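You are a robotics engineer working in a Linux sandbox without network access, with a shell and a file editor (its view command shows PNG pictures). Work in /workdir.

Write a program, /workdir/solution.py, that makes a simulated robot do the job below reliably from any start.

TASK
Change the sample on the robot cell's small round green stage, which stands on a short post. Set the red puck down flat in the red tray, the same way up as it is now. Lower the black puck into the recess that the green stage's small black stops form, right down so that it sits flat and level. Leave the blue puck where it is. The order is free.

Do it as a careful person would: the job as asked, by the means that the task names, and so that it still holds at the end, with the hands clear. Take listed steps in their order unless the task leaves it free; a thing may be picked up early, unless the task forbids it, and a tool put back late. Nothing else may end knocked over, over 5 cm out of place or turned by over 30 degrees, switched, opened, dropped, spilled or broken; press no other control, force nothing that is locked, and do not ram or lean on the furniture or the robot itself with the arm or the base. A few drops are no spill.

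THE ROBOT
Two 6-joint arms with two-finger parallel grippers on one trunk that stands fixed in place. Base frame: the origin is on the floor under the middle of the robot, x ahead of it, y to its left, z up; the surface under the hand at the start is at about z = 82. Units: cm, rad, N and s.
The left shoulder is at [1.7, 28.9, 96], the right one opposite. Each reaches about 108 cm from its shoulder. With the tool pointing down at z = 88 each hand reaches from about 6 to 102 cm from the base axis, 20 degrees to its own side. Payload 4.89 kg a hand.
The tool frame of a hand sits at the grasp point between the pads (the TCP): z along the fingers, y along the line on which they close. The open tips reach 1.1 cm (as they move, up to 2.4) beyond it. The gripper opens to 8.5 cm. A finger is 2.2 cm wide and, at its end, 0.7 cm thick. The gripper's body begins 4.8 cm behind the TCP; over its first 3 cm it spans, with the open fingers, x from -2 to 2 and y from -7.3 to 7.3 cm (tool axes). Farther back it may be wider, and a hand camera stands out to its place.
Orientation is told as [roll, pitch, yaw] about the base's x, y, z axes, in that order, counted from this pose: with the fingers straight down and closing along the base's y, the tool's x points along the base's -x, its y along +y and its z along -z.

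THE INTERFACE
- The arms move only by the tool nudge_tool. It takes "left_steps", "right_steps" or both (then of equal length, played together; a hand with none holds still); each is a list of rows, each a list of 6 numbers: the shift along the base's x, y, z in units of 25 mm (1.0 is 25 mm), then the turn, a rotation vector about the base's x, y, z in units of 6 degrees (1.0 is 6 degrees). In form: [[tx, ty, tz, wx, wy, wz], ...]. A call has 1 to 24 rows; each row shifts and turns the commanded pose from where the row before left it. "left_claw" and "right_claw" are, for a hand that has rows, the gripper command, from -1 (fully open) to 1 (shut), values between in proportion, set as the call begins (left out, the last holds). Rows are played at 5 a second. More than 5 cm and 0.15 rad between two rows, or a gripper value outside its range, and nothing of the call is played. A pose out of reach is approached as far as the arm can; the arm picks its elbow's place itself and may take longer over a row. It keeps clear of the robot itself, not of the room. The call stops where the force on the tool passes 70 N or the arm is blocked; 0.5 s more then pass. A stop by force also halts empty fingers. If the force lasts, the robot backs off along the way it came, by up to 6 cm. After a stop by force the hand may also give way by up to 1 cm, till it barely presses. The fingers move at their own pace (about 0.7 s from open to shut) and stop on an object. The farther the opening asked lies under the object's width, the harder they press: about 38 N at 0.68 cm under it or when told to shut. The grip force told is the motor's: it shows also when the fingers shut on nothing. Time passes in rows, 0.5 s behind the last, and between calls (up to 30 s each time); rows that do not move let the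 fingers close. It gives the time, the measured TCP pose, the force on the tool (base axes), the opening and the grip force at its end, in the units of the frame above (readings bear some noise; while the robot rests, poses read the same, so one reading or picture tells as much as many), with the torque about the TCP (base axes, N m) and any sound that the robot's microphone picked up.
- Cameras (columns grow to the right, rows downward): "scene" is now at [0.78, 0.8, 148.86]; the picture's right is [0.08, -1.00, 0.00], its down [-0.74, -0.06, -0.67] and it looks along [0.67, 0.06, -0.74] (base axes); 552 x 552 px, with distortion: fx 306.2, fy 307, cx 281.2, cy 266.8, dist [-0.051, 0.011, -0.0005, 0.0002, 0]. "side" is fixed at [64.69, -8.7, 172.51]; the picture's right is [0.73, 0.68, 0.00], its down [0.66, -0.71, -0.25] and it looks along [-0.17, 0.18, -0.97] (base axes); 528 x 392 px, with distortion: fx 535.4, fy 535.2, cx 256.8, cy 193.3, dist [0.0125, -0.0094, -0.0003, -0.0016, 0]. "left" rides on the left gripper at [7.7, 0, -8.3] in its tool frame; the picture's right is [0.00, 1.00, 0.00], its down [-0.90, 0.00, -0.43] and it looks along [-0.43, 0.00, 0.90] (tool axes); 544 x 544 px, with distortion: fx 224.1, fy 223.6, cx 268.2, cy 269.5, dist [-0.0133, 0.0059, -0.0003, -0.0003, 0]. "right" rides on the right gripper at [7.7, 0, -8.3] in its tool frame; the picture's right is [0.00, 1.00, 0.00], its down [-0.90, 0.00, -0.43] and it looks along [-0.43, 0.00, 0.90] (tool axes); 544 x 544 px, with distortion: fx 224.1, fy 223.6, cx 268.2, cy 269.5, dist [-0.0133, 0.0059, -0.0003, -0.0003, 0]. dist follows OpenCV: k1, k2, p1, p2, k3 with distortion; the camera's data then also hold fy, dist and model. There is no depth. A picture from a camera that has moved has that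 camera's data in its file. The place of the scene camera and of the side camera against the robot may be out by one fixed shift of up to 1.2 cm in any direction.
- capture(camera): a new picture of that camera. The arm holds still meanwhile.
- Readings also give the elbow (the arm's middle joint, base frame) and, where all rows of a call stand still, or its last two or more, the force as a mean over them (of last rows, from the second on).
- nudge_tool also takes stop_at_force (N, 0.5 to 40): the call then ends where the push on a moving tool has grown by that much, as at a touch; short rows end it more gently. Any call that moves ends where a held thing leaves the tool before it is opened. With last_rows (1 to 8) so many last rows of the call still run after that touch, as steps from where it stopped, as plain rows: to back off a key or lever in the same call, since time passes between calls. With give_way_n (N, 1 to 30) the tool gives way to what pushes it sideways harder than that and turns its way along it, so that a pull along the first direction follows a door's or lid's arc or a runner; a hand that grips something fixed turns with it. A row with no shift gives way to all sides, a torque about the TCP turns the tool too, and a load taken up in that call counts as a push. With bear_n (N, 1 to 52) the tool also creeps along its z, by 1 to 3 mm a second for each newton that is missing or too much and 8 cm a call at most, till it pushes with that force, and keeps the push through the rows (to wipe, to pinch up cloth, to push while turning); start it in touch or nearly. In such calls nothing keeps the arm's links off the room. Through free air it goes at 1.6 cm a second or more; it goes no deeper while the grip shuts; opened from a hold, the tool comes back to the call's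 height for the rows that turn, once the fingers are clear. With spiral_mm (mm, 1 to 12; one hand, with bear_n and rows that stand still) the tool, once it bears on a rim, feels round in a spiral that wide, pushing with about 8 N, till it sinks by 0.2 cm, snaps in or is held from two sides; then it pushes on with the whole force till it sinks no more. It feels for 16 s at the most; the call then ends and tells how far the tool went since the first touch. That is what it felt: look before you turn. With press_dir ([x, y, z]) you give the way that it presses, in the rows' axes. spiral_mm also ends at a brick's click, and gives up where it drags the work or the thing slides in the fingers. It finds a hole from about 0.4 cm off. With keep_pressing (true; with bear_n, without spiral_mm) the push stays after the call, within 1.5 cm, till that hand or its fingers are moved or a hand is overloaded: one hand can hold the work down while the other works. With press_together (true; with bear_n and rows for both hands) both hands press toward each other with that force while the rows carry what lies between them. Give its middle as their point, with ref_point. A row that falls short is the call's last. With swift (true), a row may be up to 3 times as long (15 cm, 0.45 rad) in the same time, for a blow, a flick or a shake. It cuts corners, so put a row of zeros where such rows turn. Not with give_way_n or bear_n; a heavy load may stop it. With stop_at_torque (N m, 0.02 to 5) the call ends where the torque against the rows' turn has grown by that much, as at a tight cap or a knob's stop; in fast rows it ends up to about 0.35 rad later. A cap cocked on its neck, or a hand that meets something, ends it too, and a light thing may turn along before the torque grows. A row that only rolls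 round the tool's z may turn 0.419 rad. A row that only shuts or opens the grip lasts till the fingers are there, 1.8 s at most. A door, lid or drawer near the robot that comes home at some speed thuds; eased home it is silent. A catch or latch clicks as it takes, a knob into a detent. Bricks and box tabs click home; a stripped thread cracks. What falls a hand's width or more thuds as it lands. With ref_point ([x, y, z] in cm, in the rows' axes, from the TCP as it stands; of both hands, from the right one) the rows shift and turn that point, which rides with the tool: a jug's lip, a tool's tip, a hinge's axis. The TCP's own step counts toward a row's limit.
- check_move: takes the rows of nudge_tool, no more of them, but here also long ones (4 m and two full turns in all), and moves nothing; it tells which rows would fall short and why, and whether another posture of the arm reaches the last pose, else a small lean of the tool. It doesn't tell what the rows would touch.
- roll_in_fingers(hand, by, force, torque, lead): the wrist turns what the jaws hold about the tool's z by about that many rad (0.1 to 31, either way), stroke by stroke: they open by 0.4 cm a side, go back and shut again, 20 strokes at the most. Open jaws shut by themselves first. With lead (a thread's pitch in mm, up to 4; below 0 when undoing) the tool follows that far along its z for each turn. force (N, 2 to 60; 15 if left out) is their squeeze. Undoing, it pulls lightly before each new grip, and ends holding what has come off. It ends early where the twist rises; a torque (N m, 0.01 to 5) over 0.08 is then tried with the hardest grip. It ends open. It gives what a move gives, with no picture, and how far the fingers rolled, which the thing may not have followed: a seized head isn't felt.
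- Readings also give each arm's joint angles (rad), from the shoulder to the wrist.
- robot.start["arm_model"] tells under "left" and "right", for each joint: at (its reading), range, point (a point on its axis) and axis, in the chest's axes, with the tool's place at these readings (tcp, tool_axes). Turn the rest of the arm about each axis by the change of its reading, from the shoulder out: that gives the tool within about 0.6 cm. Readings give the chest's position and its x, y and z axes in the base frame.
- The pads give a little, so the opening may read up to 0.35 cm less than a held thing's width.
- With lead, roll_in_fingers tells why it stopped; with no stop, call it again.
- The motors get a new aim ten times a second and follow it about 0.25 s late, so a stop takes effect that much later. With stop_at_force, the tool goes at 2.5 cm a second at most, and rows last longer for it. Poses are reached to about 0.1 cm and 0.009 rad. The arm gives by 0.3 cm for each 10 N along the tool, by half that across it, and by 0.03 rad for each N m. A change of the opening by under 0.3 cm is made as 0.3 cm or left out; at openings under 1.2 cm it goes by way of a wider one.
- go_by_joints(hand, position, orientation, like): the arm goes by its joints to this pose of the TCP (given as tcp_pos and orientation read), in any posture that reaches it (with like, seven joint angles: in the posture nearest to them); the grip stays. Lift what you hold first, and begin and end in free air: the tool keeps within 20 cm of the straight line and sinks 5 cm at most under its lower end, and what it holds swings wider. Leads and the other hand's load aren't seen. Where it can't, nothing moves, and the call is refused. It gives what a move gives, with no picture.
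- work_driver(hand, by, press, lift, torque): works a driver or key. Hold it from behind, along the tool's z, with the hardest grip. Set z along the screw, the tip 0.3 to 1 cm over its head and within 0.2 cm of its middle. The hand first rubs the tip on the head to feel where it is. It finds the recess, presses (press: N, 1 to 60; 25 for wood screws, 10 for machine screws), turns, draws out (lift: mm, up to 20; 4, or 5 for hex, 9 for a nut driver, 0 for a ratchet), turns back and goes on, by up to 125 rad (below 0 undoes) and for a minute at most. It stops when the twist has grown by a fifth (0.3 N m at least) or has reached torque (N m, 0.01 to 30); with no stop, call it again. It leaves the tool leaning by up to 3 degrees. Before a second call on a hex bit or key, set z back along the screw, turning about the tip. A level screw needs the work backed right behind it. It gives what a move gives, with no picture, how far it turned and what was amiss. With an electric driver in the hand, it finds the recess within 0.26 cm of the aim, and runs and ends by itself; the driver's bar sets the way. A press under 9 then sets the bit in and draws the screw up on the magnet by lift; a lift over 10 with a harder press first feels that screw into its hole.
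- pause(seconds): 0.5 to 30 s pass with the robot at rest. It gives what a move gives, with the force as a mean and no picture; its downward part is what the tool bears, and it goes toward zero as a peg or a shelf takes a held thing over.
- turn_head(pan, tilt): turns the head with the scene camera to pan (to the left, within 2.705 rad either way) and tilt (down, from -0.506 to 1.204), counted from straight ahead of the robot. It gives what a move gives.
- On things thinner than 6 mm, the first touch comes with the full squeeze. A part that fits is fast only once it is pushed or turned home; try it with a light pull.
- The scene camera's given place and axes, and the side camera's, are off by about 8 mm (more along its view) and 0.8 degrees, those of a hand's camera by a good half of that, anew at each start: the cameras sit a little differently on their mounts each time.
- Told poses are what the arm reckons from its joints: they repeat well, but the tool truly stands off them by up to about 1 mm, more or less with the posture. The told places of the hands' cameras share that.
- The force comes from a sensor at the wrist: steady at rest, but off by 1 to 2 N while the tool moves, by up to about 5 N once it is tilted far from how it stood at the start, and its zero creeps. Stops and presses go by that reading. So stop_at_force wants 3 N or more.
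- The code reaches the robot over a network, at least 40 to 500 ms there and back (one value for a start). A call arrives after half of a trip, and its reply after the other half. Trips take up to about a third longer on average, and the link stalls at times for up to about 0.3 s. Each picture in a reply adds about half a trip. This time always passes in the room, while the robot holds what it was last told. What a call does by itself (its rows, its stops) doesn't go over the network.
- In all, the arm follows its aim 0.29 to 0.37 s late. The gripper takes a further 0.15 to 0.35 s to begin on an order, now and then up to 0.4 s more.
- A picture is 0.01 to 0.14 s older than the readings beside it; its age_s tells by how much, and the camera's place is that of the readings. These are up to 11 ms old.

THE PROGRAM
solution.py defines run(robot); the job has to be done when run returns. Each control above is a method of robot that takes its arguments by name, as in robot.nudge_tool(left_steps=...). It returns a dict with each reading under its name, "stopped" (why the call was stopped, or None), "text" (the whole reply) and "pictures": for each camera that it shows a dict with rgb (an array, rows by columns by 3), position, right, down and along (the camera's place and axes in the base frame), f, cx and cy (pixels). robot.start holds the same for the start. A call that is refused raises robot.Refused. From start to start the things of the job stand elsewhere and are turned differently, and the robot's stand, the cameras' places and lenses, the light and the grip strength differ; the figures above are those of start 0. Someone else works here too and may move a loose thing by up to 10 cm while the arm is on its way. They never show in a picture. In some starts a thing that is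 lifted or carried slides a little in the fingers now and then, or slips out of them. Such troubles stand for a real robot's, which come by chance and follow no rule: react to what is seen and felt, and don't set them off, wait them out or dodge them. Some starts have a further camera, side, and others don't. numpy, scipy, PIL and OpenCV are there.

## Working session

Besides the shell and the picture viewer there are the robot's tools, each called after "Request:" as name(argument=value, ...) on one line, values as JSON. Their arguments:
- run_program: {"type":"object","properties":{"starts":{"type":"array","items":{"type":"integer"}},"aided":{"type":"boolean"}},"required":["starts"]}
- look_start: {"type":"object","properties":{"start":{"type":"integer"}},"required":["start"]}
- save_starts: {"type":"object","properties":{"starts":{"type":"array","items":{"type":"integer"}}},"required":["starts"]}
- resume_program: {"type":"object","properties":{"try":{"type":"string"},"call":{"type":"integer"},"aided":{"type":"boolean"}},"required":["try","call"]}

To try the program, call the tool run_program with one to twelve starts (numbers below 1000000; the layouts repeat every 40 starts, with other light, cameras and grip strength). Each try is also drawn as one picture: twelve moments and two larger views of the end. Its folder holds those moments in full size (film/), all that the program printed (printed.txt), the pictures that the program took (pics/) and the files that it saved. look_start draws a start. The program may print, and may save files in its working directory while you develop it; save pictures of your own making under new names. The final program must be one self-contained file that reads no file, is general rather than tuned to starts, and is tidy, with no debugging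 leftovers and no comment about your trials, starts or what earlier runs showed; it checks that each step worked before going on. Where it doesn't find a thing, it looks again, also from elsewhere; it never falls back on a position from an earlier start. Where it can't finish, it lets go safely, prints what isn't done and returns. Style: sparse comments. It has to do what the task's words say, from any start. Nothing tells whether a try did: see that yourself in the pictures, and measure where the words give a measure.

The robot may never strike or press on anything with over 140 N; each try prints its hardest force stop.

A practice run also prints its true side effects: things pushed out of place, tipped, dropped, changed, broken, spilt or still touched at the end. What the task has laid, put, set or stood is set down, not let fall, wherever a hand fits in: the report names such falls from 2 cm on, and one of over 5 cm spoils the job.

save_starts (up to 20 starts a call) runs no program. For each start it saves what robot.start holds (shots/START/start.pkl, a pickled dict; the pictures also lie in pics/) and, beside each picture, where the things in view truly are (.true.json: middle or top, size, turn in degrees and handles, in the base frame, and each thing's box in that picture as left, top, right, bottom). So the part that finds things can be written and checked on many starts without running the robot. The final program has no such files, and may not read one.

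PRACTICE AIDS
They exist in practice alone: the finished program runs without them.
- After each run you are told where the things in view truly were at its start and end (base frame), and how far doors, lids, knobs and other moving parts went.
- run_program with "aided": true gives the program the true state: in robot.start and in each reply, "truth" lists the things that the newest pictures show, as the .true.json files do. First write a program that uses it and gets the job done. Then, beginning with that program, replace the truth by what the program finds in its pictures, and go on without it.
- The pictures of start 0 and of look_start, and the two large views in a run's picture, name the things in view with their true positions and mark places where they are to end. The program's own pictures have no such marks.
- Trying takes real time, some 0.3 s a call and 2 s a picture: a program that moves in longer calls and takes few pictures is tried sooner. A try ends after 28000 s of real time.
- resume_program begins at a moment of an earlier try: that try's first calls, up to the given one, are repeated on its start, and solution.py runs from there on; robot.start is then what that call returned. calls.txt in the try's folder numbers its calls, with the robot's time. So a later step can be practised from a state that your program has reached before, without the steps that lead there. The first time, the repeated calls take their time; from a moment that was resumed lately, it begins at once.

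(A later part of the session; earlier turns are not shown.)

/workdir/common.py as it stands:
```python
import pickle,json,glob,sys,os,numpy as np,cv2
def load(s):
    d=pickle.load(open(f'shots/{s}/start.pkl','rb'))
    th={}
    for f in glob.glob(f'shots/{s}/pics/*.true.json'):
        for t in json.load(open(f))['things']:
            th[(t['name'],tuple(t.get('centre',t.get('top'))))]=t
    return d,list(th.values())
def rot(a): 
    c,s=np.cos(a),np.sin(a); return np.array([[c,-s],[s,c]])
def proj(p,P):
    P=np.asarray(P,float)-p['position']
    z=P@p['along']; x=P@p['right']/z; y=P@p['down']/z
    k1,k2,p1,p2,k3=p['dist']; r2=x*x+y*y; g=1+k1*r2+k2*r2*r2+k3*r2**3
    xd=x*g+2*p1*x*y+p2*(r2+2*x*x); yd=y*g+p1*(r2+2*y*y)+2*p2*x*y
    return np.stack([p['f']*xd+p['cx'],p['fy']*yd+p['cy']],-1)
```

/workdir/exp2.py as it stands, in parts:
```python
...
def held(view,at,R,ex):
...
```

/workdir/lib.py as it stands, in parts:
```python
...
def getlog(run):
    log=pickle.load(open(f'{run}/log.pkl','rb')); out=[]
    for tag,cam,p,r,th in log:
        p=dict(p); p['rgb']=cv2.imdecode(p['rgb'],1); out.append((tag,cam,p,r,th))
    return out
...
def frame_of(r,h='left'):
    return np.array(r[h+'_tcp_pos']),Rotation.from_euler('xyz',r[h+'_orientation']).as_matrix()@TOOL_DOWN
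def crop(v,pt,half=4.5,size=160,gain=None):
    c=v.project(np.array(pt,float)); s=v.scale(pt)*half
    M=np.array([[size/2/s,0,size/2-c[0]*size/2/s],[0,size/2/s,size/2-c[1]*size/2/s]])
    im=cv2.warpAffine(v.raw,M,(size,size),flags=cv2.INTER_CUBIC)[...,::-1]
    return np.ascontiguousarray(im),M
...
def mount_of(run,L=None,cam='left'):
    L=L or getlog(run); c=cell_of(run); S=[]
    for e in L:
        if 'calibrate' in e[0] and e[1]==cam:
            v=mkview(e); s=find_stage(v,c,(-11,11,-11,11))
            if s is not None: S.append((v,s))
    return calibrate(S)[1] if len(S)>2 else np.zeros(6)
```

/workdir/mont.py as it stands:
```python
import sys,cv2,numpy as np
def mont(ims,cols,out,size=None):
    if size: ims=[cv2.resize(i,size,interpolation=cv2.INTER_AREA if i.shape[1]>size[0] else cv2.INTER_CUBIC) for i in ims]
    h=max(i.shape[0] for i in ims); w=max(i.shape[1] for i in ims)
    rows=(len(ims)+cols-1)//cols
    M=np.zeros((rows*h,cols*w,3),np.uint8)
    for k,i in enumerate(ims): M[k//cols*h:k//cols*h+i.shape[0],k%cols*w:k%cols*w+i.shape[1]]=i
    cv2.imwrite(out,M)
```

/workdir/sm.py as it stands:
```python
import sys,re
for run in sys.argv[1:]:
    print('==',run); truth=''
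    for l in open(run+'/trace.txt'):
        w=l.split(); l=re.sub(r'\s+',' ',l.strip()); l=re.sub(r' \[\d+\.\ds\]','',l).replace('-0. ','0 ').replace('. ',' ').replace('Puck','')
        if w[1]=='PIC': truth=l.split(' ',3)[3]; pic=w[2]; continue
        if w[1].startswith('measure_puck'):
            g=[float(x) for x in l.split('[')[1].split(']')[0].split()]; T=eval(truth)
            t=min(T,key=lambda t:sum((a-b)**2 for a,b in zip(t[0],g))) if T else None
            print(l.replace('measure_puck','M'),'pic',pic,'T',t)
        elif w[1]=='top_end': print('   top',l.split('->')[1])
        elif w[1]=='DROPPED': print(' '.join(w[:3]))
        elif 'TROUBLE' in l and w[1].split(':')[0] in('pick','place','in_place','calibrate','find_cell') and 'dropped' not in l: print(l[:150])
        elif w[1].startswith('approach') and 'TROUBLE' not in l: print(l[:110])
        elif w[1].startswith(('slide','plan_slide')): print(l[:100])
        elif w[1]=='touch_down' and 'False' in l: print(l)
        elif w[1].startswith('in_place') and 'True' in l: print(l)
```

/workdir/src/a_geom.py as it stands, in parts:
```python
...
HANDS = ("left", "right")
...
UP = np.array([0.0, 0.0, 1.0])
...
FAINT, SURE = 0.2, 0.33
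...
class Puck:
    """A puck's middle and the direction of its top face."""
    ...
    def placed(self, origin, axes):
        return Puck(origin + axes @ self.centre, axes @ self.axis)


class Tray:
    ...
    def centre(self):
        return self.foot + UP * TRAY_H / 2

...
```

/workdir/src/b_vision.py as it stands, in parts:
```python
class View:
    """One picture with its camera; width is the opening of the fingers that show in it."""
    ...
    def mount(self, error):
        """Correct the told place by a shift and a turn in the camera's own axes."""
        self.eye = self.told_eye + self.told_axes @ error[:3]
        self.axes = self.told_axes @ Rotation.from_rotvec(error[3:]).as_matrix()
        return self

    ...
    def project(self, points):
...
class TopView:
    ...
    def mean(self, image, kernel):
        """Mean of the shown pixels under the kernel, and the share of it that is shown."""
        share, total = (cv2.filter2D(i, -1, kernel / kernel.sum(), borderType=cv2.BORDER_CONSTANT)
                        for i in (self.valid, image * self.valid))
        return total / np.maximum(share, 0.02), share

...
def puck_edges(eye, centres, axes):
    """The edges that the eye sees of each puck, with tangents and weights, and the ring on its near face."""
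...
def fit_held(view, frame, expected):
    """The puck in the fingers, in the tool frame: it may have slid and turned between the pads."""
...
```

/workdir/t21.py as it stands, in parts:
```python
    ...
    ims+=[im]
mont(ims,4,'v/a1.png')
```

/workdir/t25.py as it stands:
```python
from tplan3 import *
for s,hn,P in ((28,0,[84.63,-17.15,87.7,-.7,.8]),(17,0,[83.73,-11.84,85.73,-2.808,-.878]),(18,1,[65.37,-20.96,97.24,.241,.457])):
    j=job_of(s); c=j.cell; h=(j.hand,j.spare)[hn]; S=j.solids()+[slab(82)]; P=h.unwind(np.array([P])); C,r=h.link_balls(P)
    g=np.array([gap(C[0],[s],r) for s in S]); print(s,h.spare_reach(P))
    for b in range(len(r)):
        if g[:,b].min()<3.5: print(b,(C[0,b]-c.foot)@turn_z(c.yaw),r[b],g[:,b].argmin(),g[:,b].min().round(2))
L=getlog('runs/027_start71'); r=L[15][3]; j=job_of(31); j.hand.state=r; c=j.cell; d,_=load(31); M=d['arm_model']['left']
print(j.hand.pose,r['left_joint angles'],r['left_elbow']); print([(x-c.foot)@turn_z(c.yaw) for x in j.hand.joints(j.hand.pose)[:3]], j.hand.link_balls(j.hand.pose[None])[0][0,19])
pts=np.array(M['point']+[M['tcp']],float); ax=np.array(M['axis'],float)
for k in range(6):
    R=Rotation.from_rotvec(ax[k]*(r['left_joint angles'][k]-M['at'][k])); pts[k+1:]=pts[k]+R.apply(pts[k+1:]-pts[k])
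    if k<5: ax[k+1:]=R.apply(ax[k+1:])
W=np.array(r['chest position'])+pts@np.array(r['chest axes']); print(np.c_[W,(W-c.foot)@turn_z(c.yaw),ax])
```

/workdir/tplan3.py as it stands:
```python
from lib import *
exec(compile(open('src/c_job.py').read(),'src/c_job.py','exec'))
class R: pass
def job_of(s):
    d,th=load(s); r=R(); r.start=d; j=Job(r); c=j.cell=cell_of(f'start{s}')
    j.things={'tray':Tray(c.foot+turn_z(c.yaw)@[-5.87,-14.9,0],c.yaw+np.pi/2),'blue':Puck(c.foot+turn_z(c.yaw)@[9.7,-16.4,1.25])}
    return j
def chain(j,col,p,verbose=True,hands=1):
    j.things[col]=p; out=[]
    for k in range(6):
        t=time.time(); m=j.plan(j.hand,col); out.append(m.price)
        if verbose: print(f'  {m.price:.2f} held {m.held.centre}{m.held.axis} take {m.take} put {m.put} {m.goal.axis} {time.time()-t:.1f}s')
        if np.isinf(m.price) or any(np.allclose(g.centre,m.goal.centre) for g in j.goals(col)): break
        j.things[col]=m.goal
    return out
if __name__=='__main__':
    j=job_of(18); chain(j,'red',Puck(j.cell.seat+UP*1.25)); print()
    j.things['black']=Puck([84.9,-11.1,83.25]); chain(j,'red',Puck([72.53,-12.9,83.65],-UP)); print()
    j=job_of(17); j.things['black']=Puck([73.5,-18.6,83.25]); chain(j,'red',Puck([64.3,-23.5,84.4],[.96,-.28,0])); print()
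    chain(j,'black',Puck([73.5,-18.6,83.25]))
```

```bash
cd /workdir && f(){ awk -v a=$2 -v b=$3 '$1>=a && $1<=b' runs/$1/trace.txt | sed -E 's/ +/ /g; s/stopped in row.*//; s/Puck//' | grep -v -E "fit_puck:(blue|red)|anything_moved -> False" | cut -c1-150; }; grep "calibrate -> (" runs/028_start79/trace.txt; f 028_start79 140 165; f 028_start79 181 262 | grep -v "nudge" ; echo; f 028_start68 140 161
```

```text
  25.9   calibrate -> ([71.51  4.38 90.  ], [ 0.61 -0.07  0.23 -0.    0.   -0.  ], 0.29) [0.0s]
 140.1 . nudge l [93.03, -15.43, 90.41] [0.0, -0.698, -0.7] 4.72 0.2 [0.3, -0.1, 1.2] 
 140.1 PIC 19 [([66.6, -10.8, 83.6], 0), ([93.9, -16.0, 83.2], 0), ([82.2, -11.4, 83.2], 0)]
 140.1 fit_puck:black -> (([ 93.9 -16.01 83.25],[0. 0. 1.]), 0.42) [0.1s]
 140.1 approach:black -> ([ 93.17 -15.39 85.32 -0.7 0.7 ], ([0.6 0. 2.2],[-0.64 -0. -0.77])) [13.3s]
 143.6 . nudge l [93.24, -15.45, 85.33] [0.0, -0.698, -0.698] 4.72 0.0 [1.6, 0.0, 1.3] 
 144.9 . nudge l [93.25, -15.44, 85.32] [-0.002, -0.698, -0.698] 3.92 26.7 [1.4, 0.3, 1.7] 
 147.8 . nudge l [93.24, -15.46, 90.19] [0.0, -0.698, -0.698] 3.92 26.5 [1.1, -0.3, 0.3] 
 147.8 pick:black -> None [19.5s]
 147.8 plan:black -> 0.08 held [-0.64 -0. -0.77] take [0. 0. 0. 0. 0. 0.] put [ 5.5 70.61 4.71 93.33 -0.35 0.7 ] [0. 0. 1.] [0.4s]
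 151.8 . nudge l [70.64, 4.63, 100.88] [0.003, -0.698, -0.352] 3.92 27.1 [1.4, 0.1, 0.7] 
 152.9 . nudge l [70.57, 4.76, 98.32] [0.003, -0.698, -0.352] 3.92 26.9 [1.3, 0.2, 0.7] 
 152.9 PIC 20 [([66.6, -10.8, 83.6], 0), ([71.4, 4.5, 96.3], 0), ([82.2, -11.4, 83.2], 0)]
 152.9 fit_held -> (([0.47 0. 2.67],[-0.67 0. -0.74]), 0.31) [0.3s]
 152.9 carry -> ([71.51 4.38 91.25],[0. 0. 1.]) [0.8s]
 155.8 . nudge l [70.09, 4.79, 94.81] [0.001, -0.738, -0.342] 3.92 26.6 [0.9, 0.4, 1.1] 
 155.8 PIC 21 [([66.6, -10.8, 83.6], 0), ([71.0, 4.5, 92.8], 2), ([82.2, -11.4, 83.2], 0)]
 155.8 fit_held -> (([0.42 0. 2.78],[-0.69 -0. -0.72]), 0.37) [0.3s]
 157.1 . nudge l [69.98, 4.94, 94.58] [0.002, -0.761, -0.354] 3.92 27.4 [1.4, 0.5, 0.8] 
 159.0 . nudge l [70.0, 4.97, 93.96] [-0.009, -0.762, -0.347] 3.92 26.6 [1.3, 0.0, 1.9] ["
 159.0 PIC 22 [([66.6, -10.8, 83.6], 0), ([70.9, 4.6, 92.0], 4), ([82.2, -11.4, 83.2], 0)]
 159.0 fit_held -> (([ 0.38 -0. 2.81],[-0.69 0. -0.72]), 0.40) [0.3s]
 159.0 touch_down -> False [0.6s]
 160.7 . nudge l [69.97, 4.95, 94.82] [0.003, -0.766, -0.347] 3.92 26.9 [1.4, 0.0, 0.6] 
 160.7 PIC 23 [([66.6, -10.8, 83.6], 0), ([70.9, 4.6, 92.8], 4), ([82.2, -11.4, 83.2], 0)]
 160.7 fit_held -> (([ 0.58 -0. 2.89],[-0.79 0. -0.62]), 0.51) [0.3s]
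 162.2 . nudge l [69.66, 4.98, 94.49] [0.007, -0.911, -0.36] 3.92 26.4 [1.6, 0.0, 1.1] 
 164.0 . nudge l [69.68, 5.05, 94.07] [-0.005, -0.914, -0.349] 3.92 26.6 [1.2, 0.0, 2.4] ["
 164.0 PIC 24 [([66.6, -10.8, 83.6], 0), ([70.9, 4.6, 92.2], 12), ([82.2, -11.4, 83.2], 0)]
 164.0 fit_held -> (([0.54 0. 2.94],[-0.79 0. -0.61]), 0.64) [0.3s]
 164.0 touch_down -> False [0.7s]
 181.9 PIC 27 [([66.6, -10.8, 83.6], 0), ([70.9, 4.6, 91.6], 10), ([82.2, -11.4, 83.2], 0)]
 181.9 fit_puck:black -> (([70.9 4.56 91.52],[ 0.17 -0.01 0.98]), 0.51) [0.0s]
 181.9 measure_puck:black -> (([70.9 4.56 91.52],[ 0.17 -0.01 0.98]), 0.51) [0.6s]
 181.9 search:tray -> (Tray([ 66.41 -11.22 82. ],93.0), 0.32) [0.1s]
 184.9 PIC 28 [([66.6, -10.8, 83.6], 0), ([70.9, 4.6, 91.6], 10), ([82.2, -11.4, 83.2], 0)]
 184.9 search:tray -> (Tray([ 65.76 -10.71 82. ],93.4), 0.23) [0.1s]
 191.9 PIC 29 [([66.6, -10.8, 83.6], 0), ([70.9, 4.6, 91.6], 10), ([82.2, -11.4, 83.2], 0)]
 191.9 search:tray -> (Tray([ 66.49 -10.94 82. ],93.6), 0.25) [0.1s]
 194.3 PIC 30 [([66.6, -10.8, 83.6], 0), ([70.9, 4.6, 91.6], 10), ([82.2, -11.4, 83.2], 0)]
 194.3 search:tray -> (Tray([ 66.66 -10.69 82. ],93.6), 0.26) [0.1s]
 199.1 PIC 31 [([66.6, -10.8, 83.6], 0), ([70.9, 4.6, 91.6], 10), ([82.2, -11.4, 83.2], 0)]
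 199.1 search:tray -> (None, 0.00) [0.1s]
 203.9 PIC 32 [([66.6, -10.8, 83.6], 0), ([70.9, 4.6, 91.6], 10), ([82.2, -11.4, 83.2], 0)]
 203.9 search:tray -> (None, 0.00) [0.1s]
 208.0 PIC 33 [([66.6, -10.8, 83.6], 0), ([70.9, 4.6, 91.6], 10), ([82.2, -11.4, 83.2], 0)]
 208.0 search:tray -> (Tray([ 66.59 -10.86 82. ],92.3), 0.19) [0.1s]
 208.0 anything_moved -> True [1.5s]
 208.0 in_place:black -> False [2.4s]
 212.7 PIC 34 [([66.6, -10.8, 83.6], 0), ([70.9, 4.6, 91.6], 10), ([82.2, -11.4, 83.2], 0)]
 212.7 search:tray -> (Tray([ 66.4 -10.93 82. ],93.6), 0.25) [0.1s]
 217.0 PIC 35 [([66.6, -10.8, 83.6], 0), ([70.9, 4.6, 91.6], 10), ([82.2, -11.4, 83.2], 0)]
 217.0 search:tray -> (Tray([ 66.48 -10.74 82. ],93.7), 0.32) [0.1s]
 220.6 PIC 36 [([66.6, -10.8, 83.6], 0), ([70.9, 4.6, 91.6], 10), ([82.2, -11.4, 83.2], 0)]
 220.6 search:tray -> (Tray([ 66.32 -10.74 82. ],93.5), 0.32) [0.1s]
 225.9 PIC 37 [([66.6, -10.8, 83.6], 0), ([70.9, 4.6, 91.6], 10), ([82.2, -11.4, 83.2], 0)]
 225.9 search:tray -> (None, 0.00) [0.1s]
 228.8 PIC 38 [([66.6, -10.8, 83.6], 0), ([70.9, 4.6, 91.6], 10), ([82.2, -11.4, 83.2], 0)]
 228.8 search:tray -> (Tray([63.08 -8.15 82. ],3.5), 0.06) [0.1s]
 234.7 PIC 39 [([66.6, -10.8, 83.6], 0), ([70.9, 4.6, 91.6], 10), ([82.2, -11.4, 83.2], 0)]
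 234.7 search:tray -> (Tray([ 66.71 -10.98 82. ],93.5), 0.39) [0.1s]
 234.7 plan:black -> 0.34 held [-0. -0. -1.] take [ 5.5 70.9 4.56 93.41 -1.4 0. ] put [ 5.5 71.51 4.38 93.14 -1.4 0. ] [0. 0. 1.] [0.7s]
 239.4 PIC 40 [([66.6, -10.8, 83.6], 0), ([70.9, 4.6, 91.6], 10), ([82.2, -11.4, 83.2], 0)]
 239.4 fit_puck:black -> (([70.88 4.5 91.52],[ 0.17 -0.01 0.98]), 0.44) [0.1s]
 239.4 approach:black -> ([70.88 4.5 93.41 -1.4 0. ], ([0. 0. 1.89],[-0. -0. -1.])) [2.2s]
 247.2 pick:black -> None [2.2s]
 247.2 plan:black -> 0.04 held [-0. -0. -1.] take [0. 0. 0. 0. 0. 0.] put [ 5.5 71.51 4.38 93.14 -1.4 0. ] [0. 0. 1.] [0.4s]
 248.5 PIC 41 [([66.6, -10.8, 83.6], 0), ([71.5, 4.4, 96.4], 11), ([82.2, -11.4, 83.2], 0)]
 248.5 fit_held -> (([-0.12 -0. 2.15],[ 0.09 -0. -1. ]), 0.39) [0.3s]
 248.5 carry -> ([71.51 4.38 91.25],[0. 0. 1.]) [0.8s]
 251.4 PIC 42 [([66.6, -10.8, 83.6], 0), ([71.4, 4.5, 92.9], 11), ([82.2, -11.4, 83.2], 0)]
 251.4 fit_held -> (([ 0.07 -0. 1.69],[ 0.1 0. -1. ]), 0.42) [0.3s]
 254.9 PIC 43 [([66.6, -10.8, 83.6], 0), ([71.5, 4.3, 91.6], 12), ([82.2, -11.4, 83.2], 0)]
 254.9 fit_held -> (([ 0.17 -0. 1.61],[ 0.1 0. -1. ]), 0.50) [0.3s]
 254.9 touch_down -> False [0.7s]
 256.4 PIC 44 [([66.6, -10.8, 83.6], 0), ([71.6, 4.2, 92.4], 12), ([82.2, -11.4, 83.2], 0)]
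 256.4 fit_held -> (([ 0.15 -0. 1.6 ],[ 0.1 -0. -0.99]), 0.45) [0.3s]
 259.5 PIC 45 [([66.6, -10.8, 83.6], 0), ([71.5, 4.3, 91.6], 12), ([82.2, -11.4, 83.2], 0)]
 259.5 fit_held -> (([ 0.16 -0. 1.6 ],[ 0.1 -0. -1. ]), 0.52) [0.3s]
 259.5 touch_down -> False [0.7s]

 140.1 . nudge l [93.07, -15.07, 90.38] [-0.002, -0.696, -0.869] 4.73 0.1 [0.0, 2.3, -2.0] 
 140.1 PIC 19 [([65.6, -10.0, 83.6], 0), ([93.7, -15.9, 83.2], 0), ([81.3, -11.0, 83.2], 0)]
 140.1 fit_puck:black -> (([ 93.83 -15.95 83.25],[0. 0. 1.]), 0.38) [0.1s]
 140.1 approach:black -> ([ 93.22 -15.22 85.32 -0.87 0.7 ], ([0.6 0. 2.2],[-0.64 -0. -0.77])) [13.3s]
 143.8 . nudge l [93.25, -15.25, 85.23] [0.004, -0.698, -0.878] 4.73 0.0 [-0.5, 2.3, -1.8] 
 145.1 . nudge l [93.25, -15.25, 85.25] [0.004, -0.698, -0.876] 4.01 44.0 [-0.2, 2.4, -2.0] 
 148.1 . nudge l [93.27, -15.27, 90.37] [0.004, -0.698, -0.878] 4.01 43.8 [-0.4, 2.5, -2.6] 
 148.1 pick:black -> None [18.5s]
 148.1 plan:black -> 0.10 held [-0.64 -0. -0.77] take [0. 0. 0. 0. 0. 0.] put [ 5.5 70.24 5.4 93.32 -0.35 0.7 ] [0. 0. 1.] [0.3s]
 152.3 . nudge l [70.15, 5.4, 98.25] [-0.003, -0.703, -0.342] 4.01 44.0 [-0.3, 2.0, -2.0] 
 152.3 PIC 20 [([65.6, -10.0, 83.6], 0), ([70.9, 5.1, 96.3], 0), ([81.3, -11.0, 83.2], 0)]
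 152.3 fit_held -> (([ 0.52 -0. 2.46],[-0.68 -0. -0.74]), 0.28) [0.3s]
 152.3 carry -> ([71.14 5.07 91.25],[0. 0. 1.]) [0.7s]
 155.4 . nudge l [69.97, 5.48, 94.79] [-0.005, -0.738, -0.347] 4.01 44.0 [-1.1, 2.3, -1.3] 
 155.4 PIC 21 [([65.6, -10.0, 83.6], 0), ([70.8, 5.1, 92.9], 2), ([81.3, -11.0, 83.2], 0)]
 155.4 fit_held -> (([0.38 0. 3.01],[-0.78 -0. -0.63]), 0.51) [0.3s]
 157.3 . nudge l [69.14, 5.78, 94.39] [0.005, -0.895, -0.354] 4.01 43.6 [-0.5, 2.8, -2.0] 
 159.2 . nudge l [69.17, 5.78, 93.99] [0.005, -0.894, -0.354] 4.01 43.7 [-0.7, 2.7, -0.8] ["
 159.2 PIC 22 [([65.6, -10.0, 83.6], 0), ([70.2, 5.3, 92.2], 11), ([81.3, -11.0, 83.2], 0)]
 159.2 fit_held -> (([0.37 0. 3.03],[-0.79 -0. -0.62]), 0.67) [0.3s]
 159.2 touch_down -> False [0.7s]
 160.8 . nudge l [69.03, 5.87, 94.71] [-0.002, -0.906, -0.349] 4.01 44.4 [-1.2, 2.5, -2.3] 
 160.8 PIC 23 [([65.6, -10.0, 83.6], 0), ([70.1, 5.4, 93.0], 12), ([81.3, -11.0, 83.2], 0)]
 160.8 fit_held -> (([ 0.24 -0. 3.1 ],[-0.8 -0. -0.6]), 0.61) [0.3s]
```

```bash
cd /workdir && python sm.py runs/028_start71 | grep -v -E "top  \[0 0 1|red" | cut -c1-120 | head -9; sed -i 's/^for s,hn,P in .*/for s,hn,P in ((28,0,[69.1,5.84,94.8,-.346,.918]),(31,0,[90.48,-5.34,84.6,-.707,.71])):/; /^L=getlog/,$d' t25.py; python t25.py; cat > t28.py <<'E'
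from lib import *
import re
D=[]
for run in sorted(glob.glob('runs/02[4-8]*')):
    L=getlog(run); m={h:mount_of(run,L,h) for h in HANDS}; held=None
    for l in open(run+'/trace.txt'):
        if 'approach:' in l and '->' in l:
            a=re.findall(r'\[([^\]]*)\]',l); held=Puck(*[[float(x) for x in s.split()] for s in a[1:3]]); col=l.split('approach:')[1].split()[0]; first=True
        if ' PIC ' in l:
            i=int(l.split()[2]); e=L[i]
            if e[0].endswith(('carry','touch_down')) and held is not None:
                fr=frame_of(e[3],e[1]); T=min([t for t in e[4] if 'workp' in t['name']],key=lambda t:np.linalg.norm(t['centre']-fr[0]))
                p=dict(e[2]); p['rgb']=cv2.imencode('.png',p['rgb'])[1]
                D.append((run,i,col,first,p,e[3][e[1]+'_grip_width'],m[e[1]],fr,(held.centre,held.axis),(np.array(T['centre'])-fr[0])@fr[1],T['tilt'])); first=False
pickle.dump(D,open('held.pkl','wb')); print(len(D))
E
python t28.py; cat > t29.py <<'E'
from lib import *
D=pickle.load(open('held.pkl','rb')); E={}; ims=[]
for run,i,col,first,p,w,m,fr,h,t,tilt in D:
    if '025_start231' in run and i>133: continue
    p=dict(p); p['rgb']=cv2.imdecode(p['rgb'],1); v=View(p,w).mount(m); v.raw=p['rgb']
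    if first: cur=Puck(*h)
    f,me=fit_held(v,fr,cur)
    if me>FAINT: cur=f
    err=fr[1]@(cur.centre-t); e=err@np.cross(fr[1][:,1],UP); E.setdefault((col,round(-np.arcsin(h[1][0]),1)+0),[]).append(e)
    if abs(e)>.2 and len(ims)<12 and len(sys.argv)>1 and i%2==0:
        im,M=crop(v,fr[0]+fr[1]@t,3.2,220); im=np.uint8(255*(im/255)**.6); q=cur.placed(*fr); P,_,W,_=puck_edges(v.eye,q.centre[None],q.axis[None])
        for x in v.project(P[0])@M[:,:2].T+M[:,2]: cv2.circle(im,tuple(map(int,x)),1,(0,255,255),-1)
        cv2.putText(im,f'{run[5:]} {i} {e:.2f}',(2,12),0,.4,(0,255,255)); ims.append(im)
for k in sorted(E): print(k,len(E[k]),'mean %.2f rms %.2f max %.2f'%(np.mean(E[k]),np.sqrt(np.mean(np.square(E[k]))),np.max(np.abs(E[k]))))
if ims: mont(ims,6,'v/a1.png')
E
python t29.py 1
```

```text
== runs/028_start71
92.8 M:black -> (([ 91.78 -10.11 83.25],[0 0 1.]), 0.37) pic 14 T ([91.7, -10.0, 83.2], 0)
92.8 DROPPED 22.5
119.7 M:black -> (([97.94 -8.84 83.25],[0 0 1.]), 0.34) pic 18 T ([97.9, -8.9, 83.2], 0)
119.7 slide:black -> None
119.7 plan_slide:black -> ([96.78 -8.12 87.05 -0.7 0.7 ], [-6.42 2.8 0 0 0 ])
148.2 slide:black TROUBLE the left arm touched something
148.2 pick:black TROUBLE the left arm touched something
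163.0 approach:black -> ([91.6 -9.33 85.39 -1.05 0.52], ([0.42 0 2.22],[-0.5 0 -0.87]))
28 [34.11]
5 [-23.43  15.73  19.56] 4.8 15 1.48
6 [-22.24  18.83  19.56] 4.8 15 0.56
7 [-20.8   22.55  19.56] 7.0 15 -1.51
31 [8.1]
3 [-6.27 -5.74 13.5 ] 4.4 29 2.97
4 [-4.01 -3.65 14.74] 4.8 26 1.92
5 [-3.05 -0.46 14.74] 4.8 26 1.35
6 [-2.1   2.72 14.74] 4.8 25 1.41
7 [-0.95  6.54 14.74] 7.0 25 0.19
230
('black', np.float64(-0.3)) 3 mean -0.02 rms 0.04 max 0.05
('black', np.float64(-0.2)) 3 mean -0.09 rms 0.10 max 0.15
('black', np.float64(0.0)) 41 mean -0.01 rms 0.07 max 0.14
('black', np.float64(0.2)) 12 mean 0.05 rms 0.15 max 0.33
('black', np.float64(0.3)) 20 mean 0.06 rms 0.18 max 0.51
('black', np.float64(0.5)) 13 mean 0.16 rms 0.17 max 0.27
('black', np.float64(0.7)) 17 mean 0.62 rms 0.71 max 1.13
('red', np.float64(-0.9)) 3 mean 0.21 rms 0.21 max 0.25
('red', np.float64(-0.7)) 3 mean 0.11 rms 0.12 max 0.17
('red', np.float64(-0.2)) 3 mean 0.08 rms 0.09 max 0.15
('red', np.float64(0.0)) 84 mean -0.06 rms 0.10 max 0.25
('red', np.float64(0.2)) 6 mean -0.01 rms 0.07 max 0.10
('red', np.float64(0.5)) 3 mean 0.06 rms 0.07 max 0.11
('red', np.float64(1.0)) 3 mean -0.14 rms 0.14 max 0.15
```

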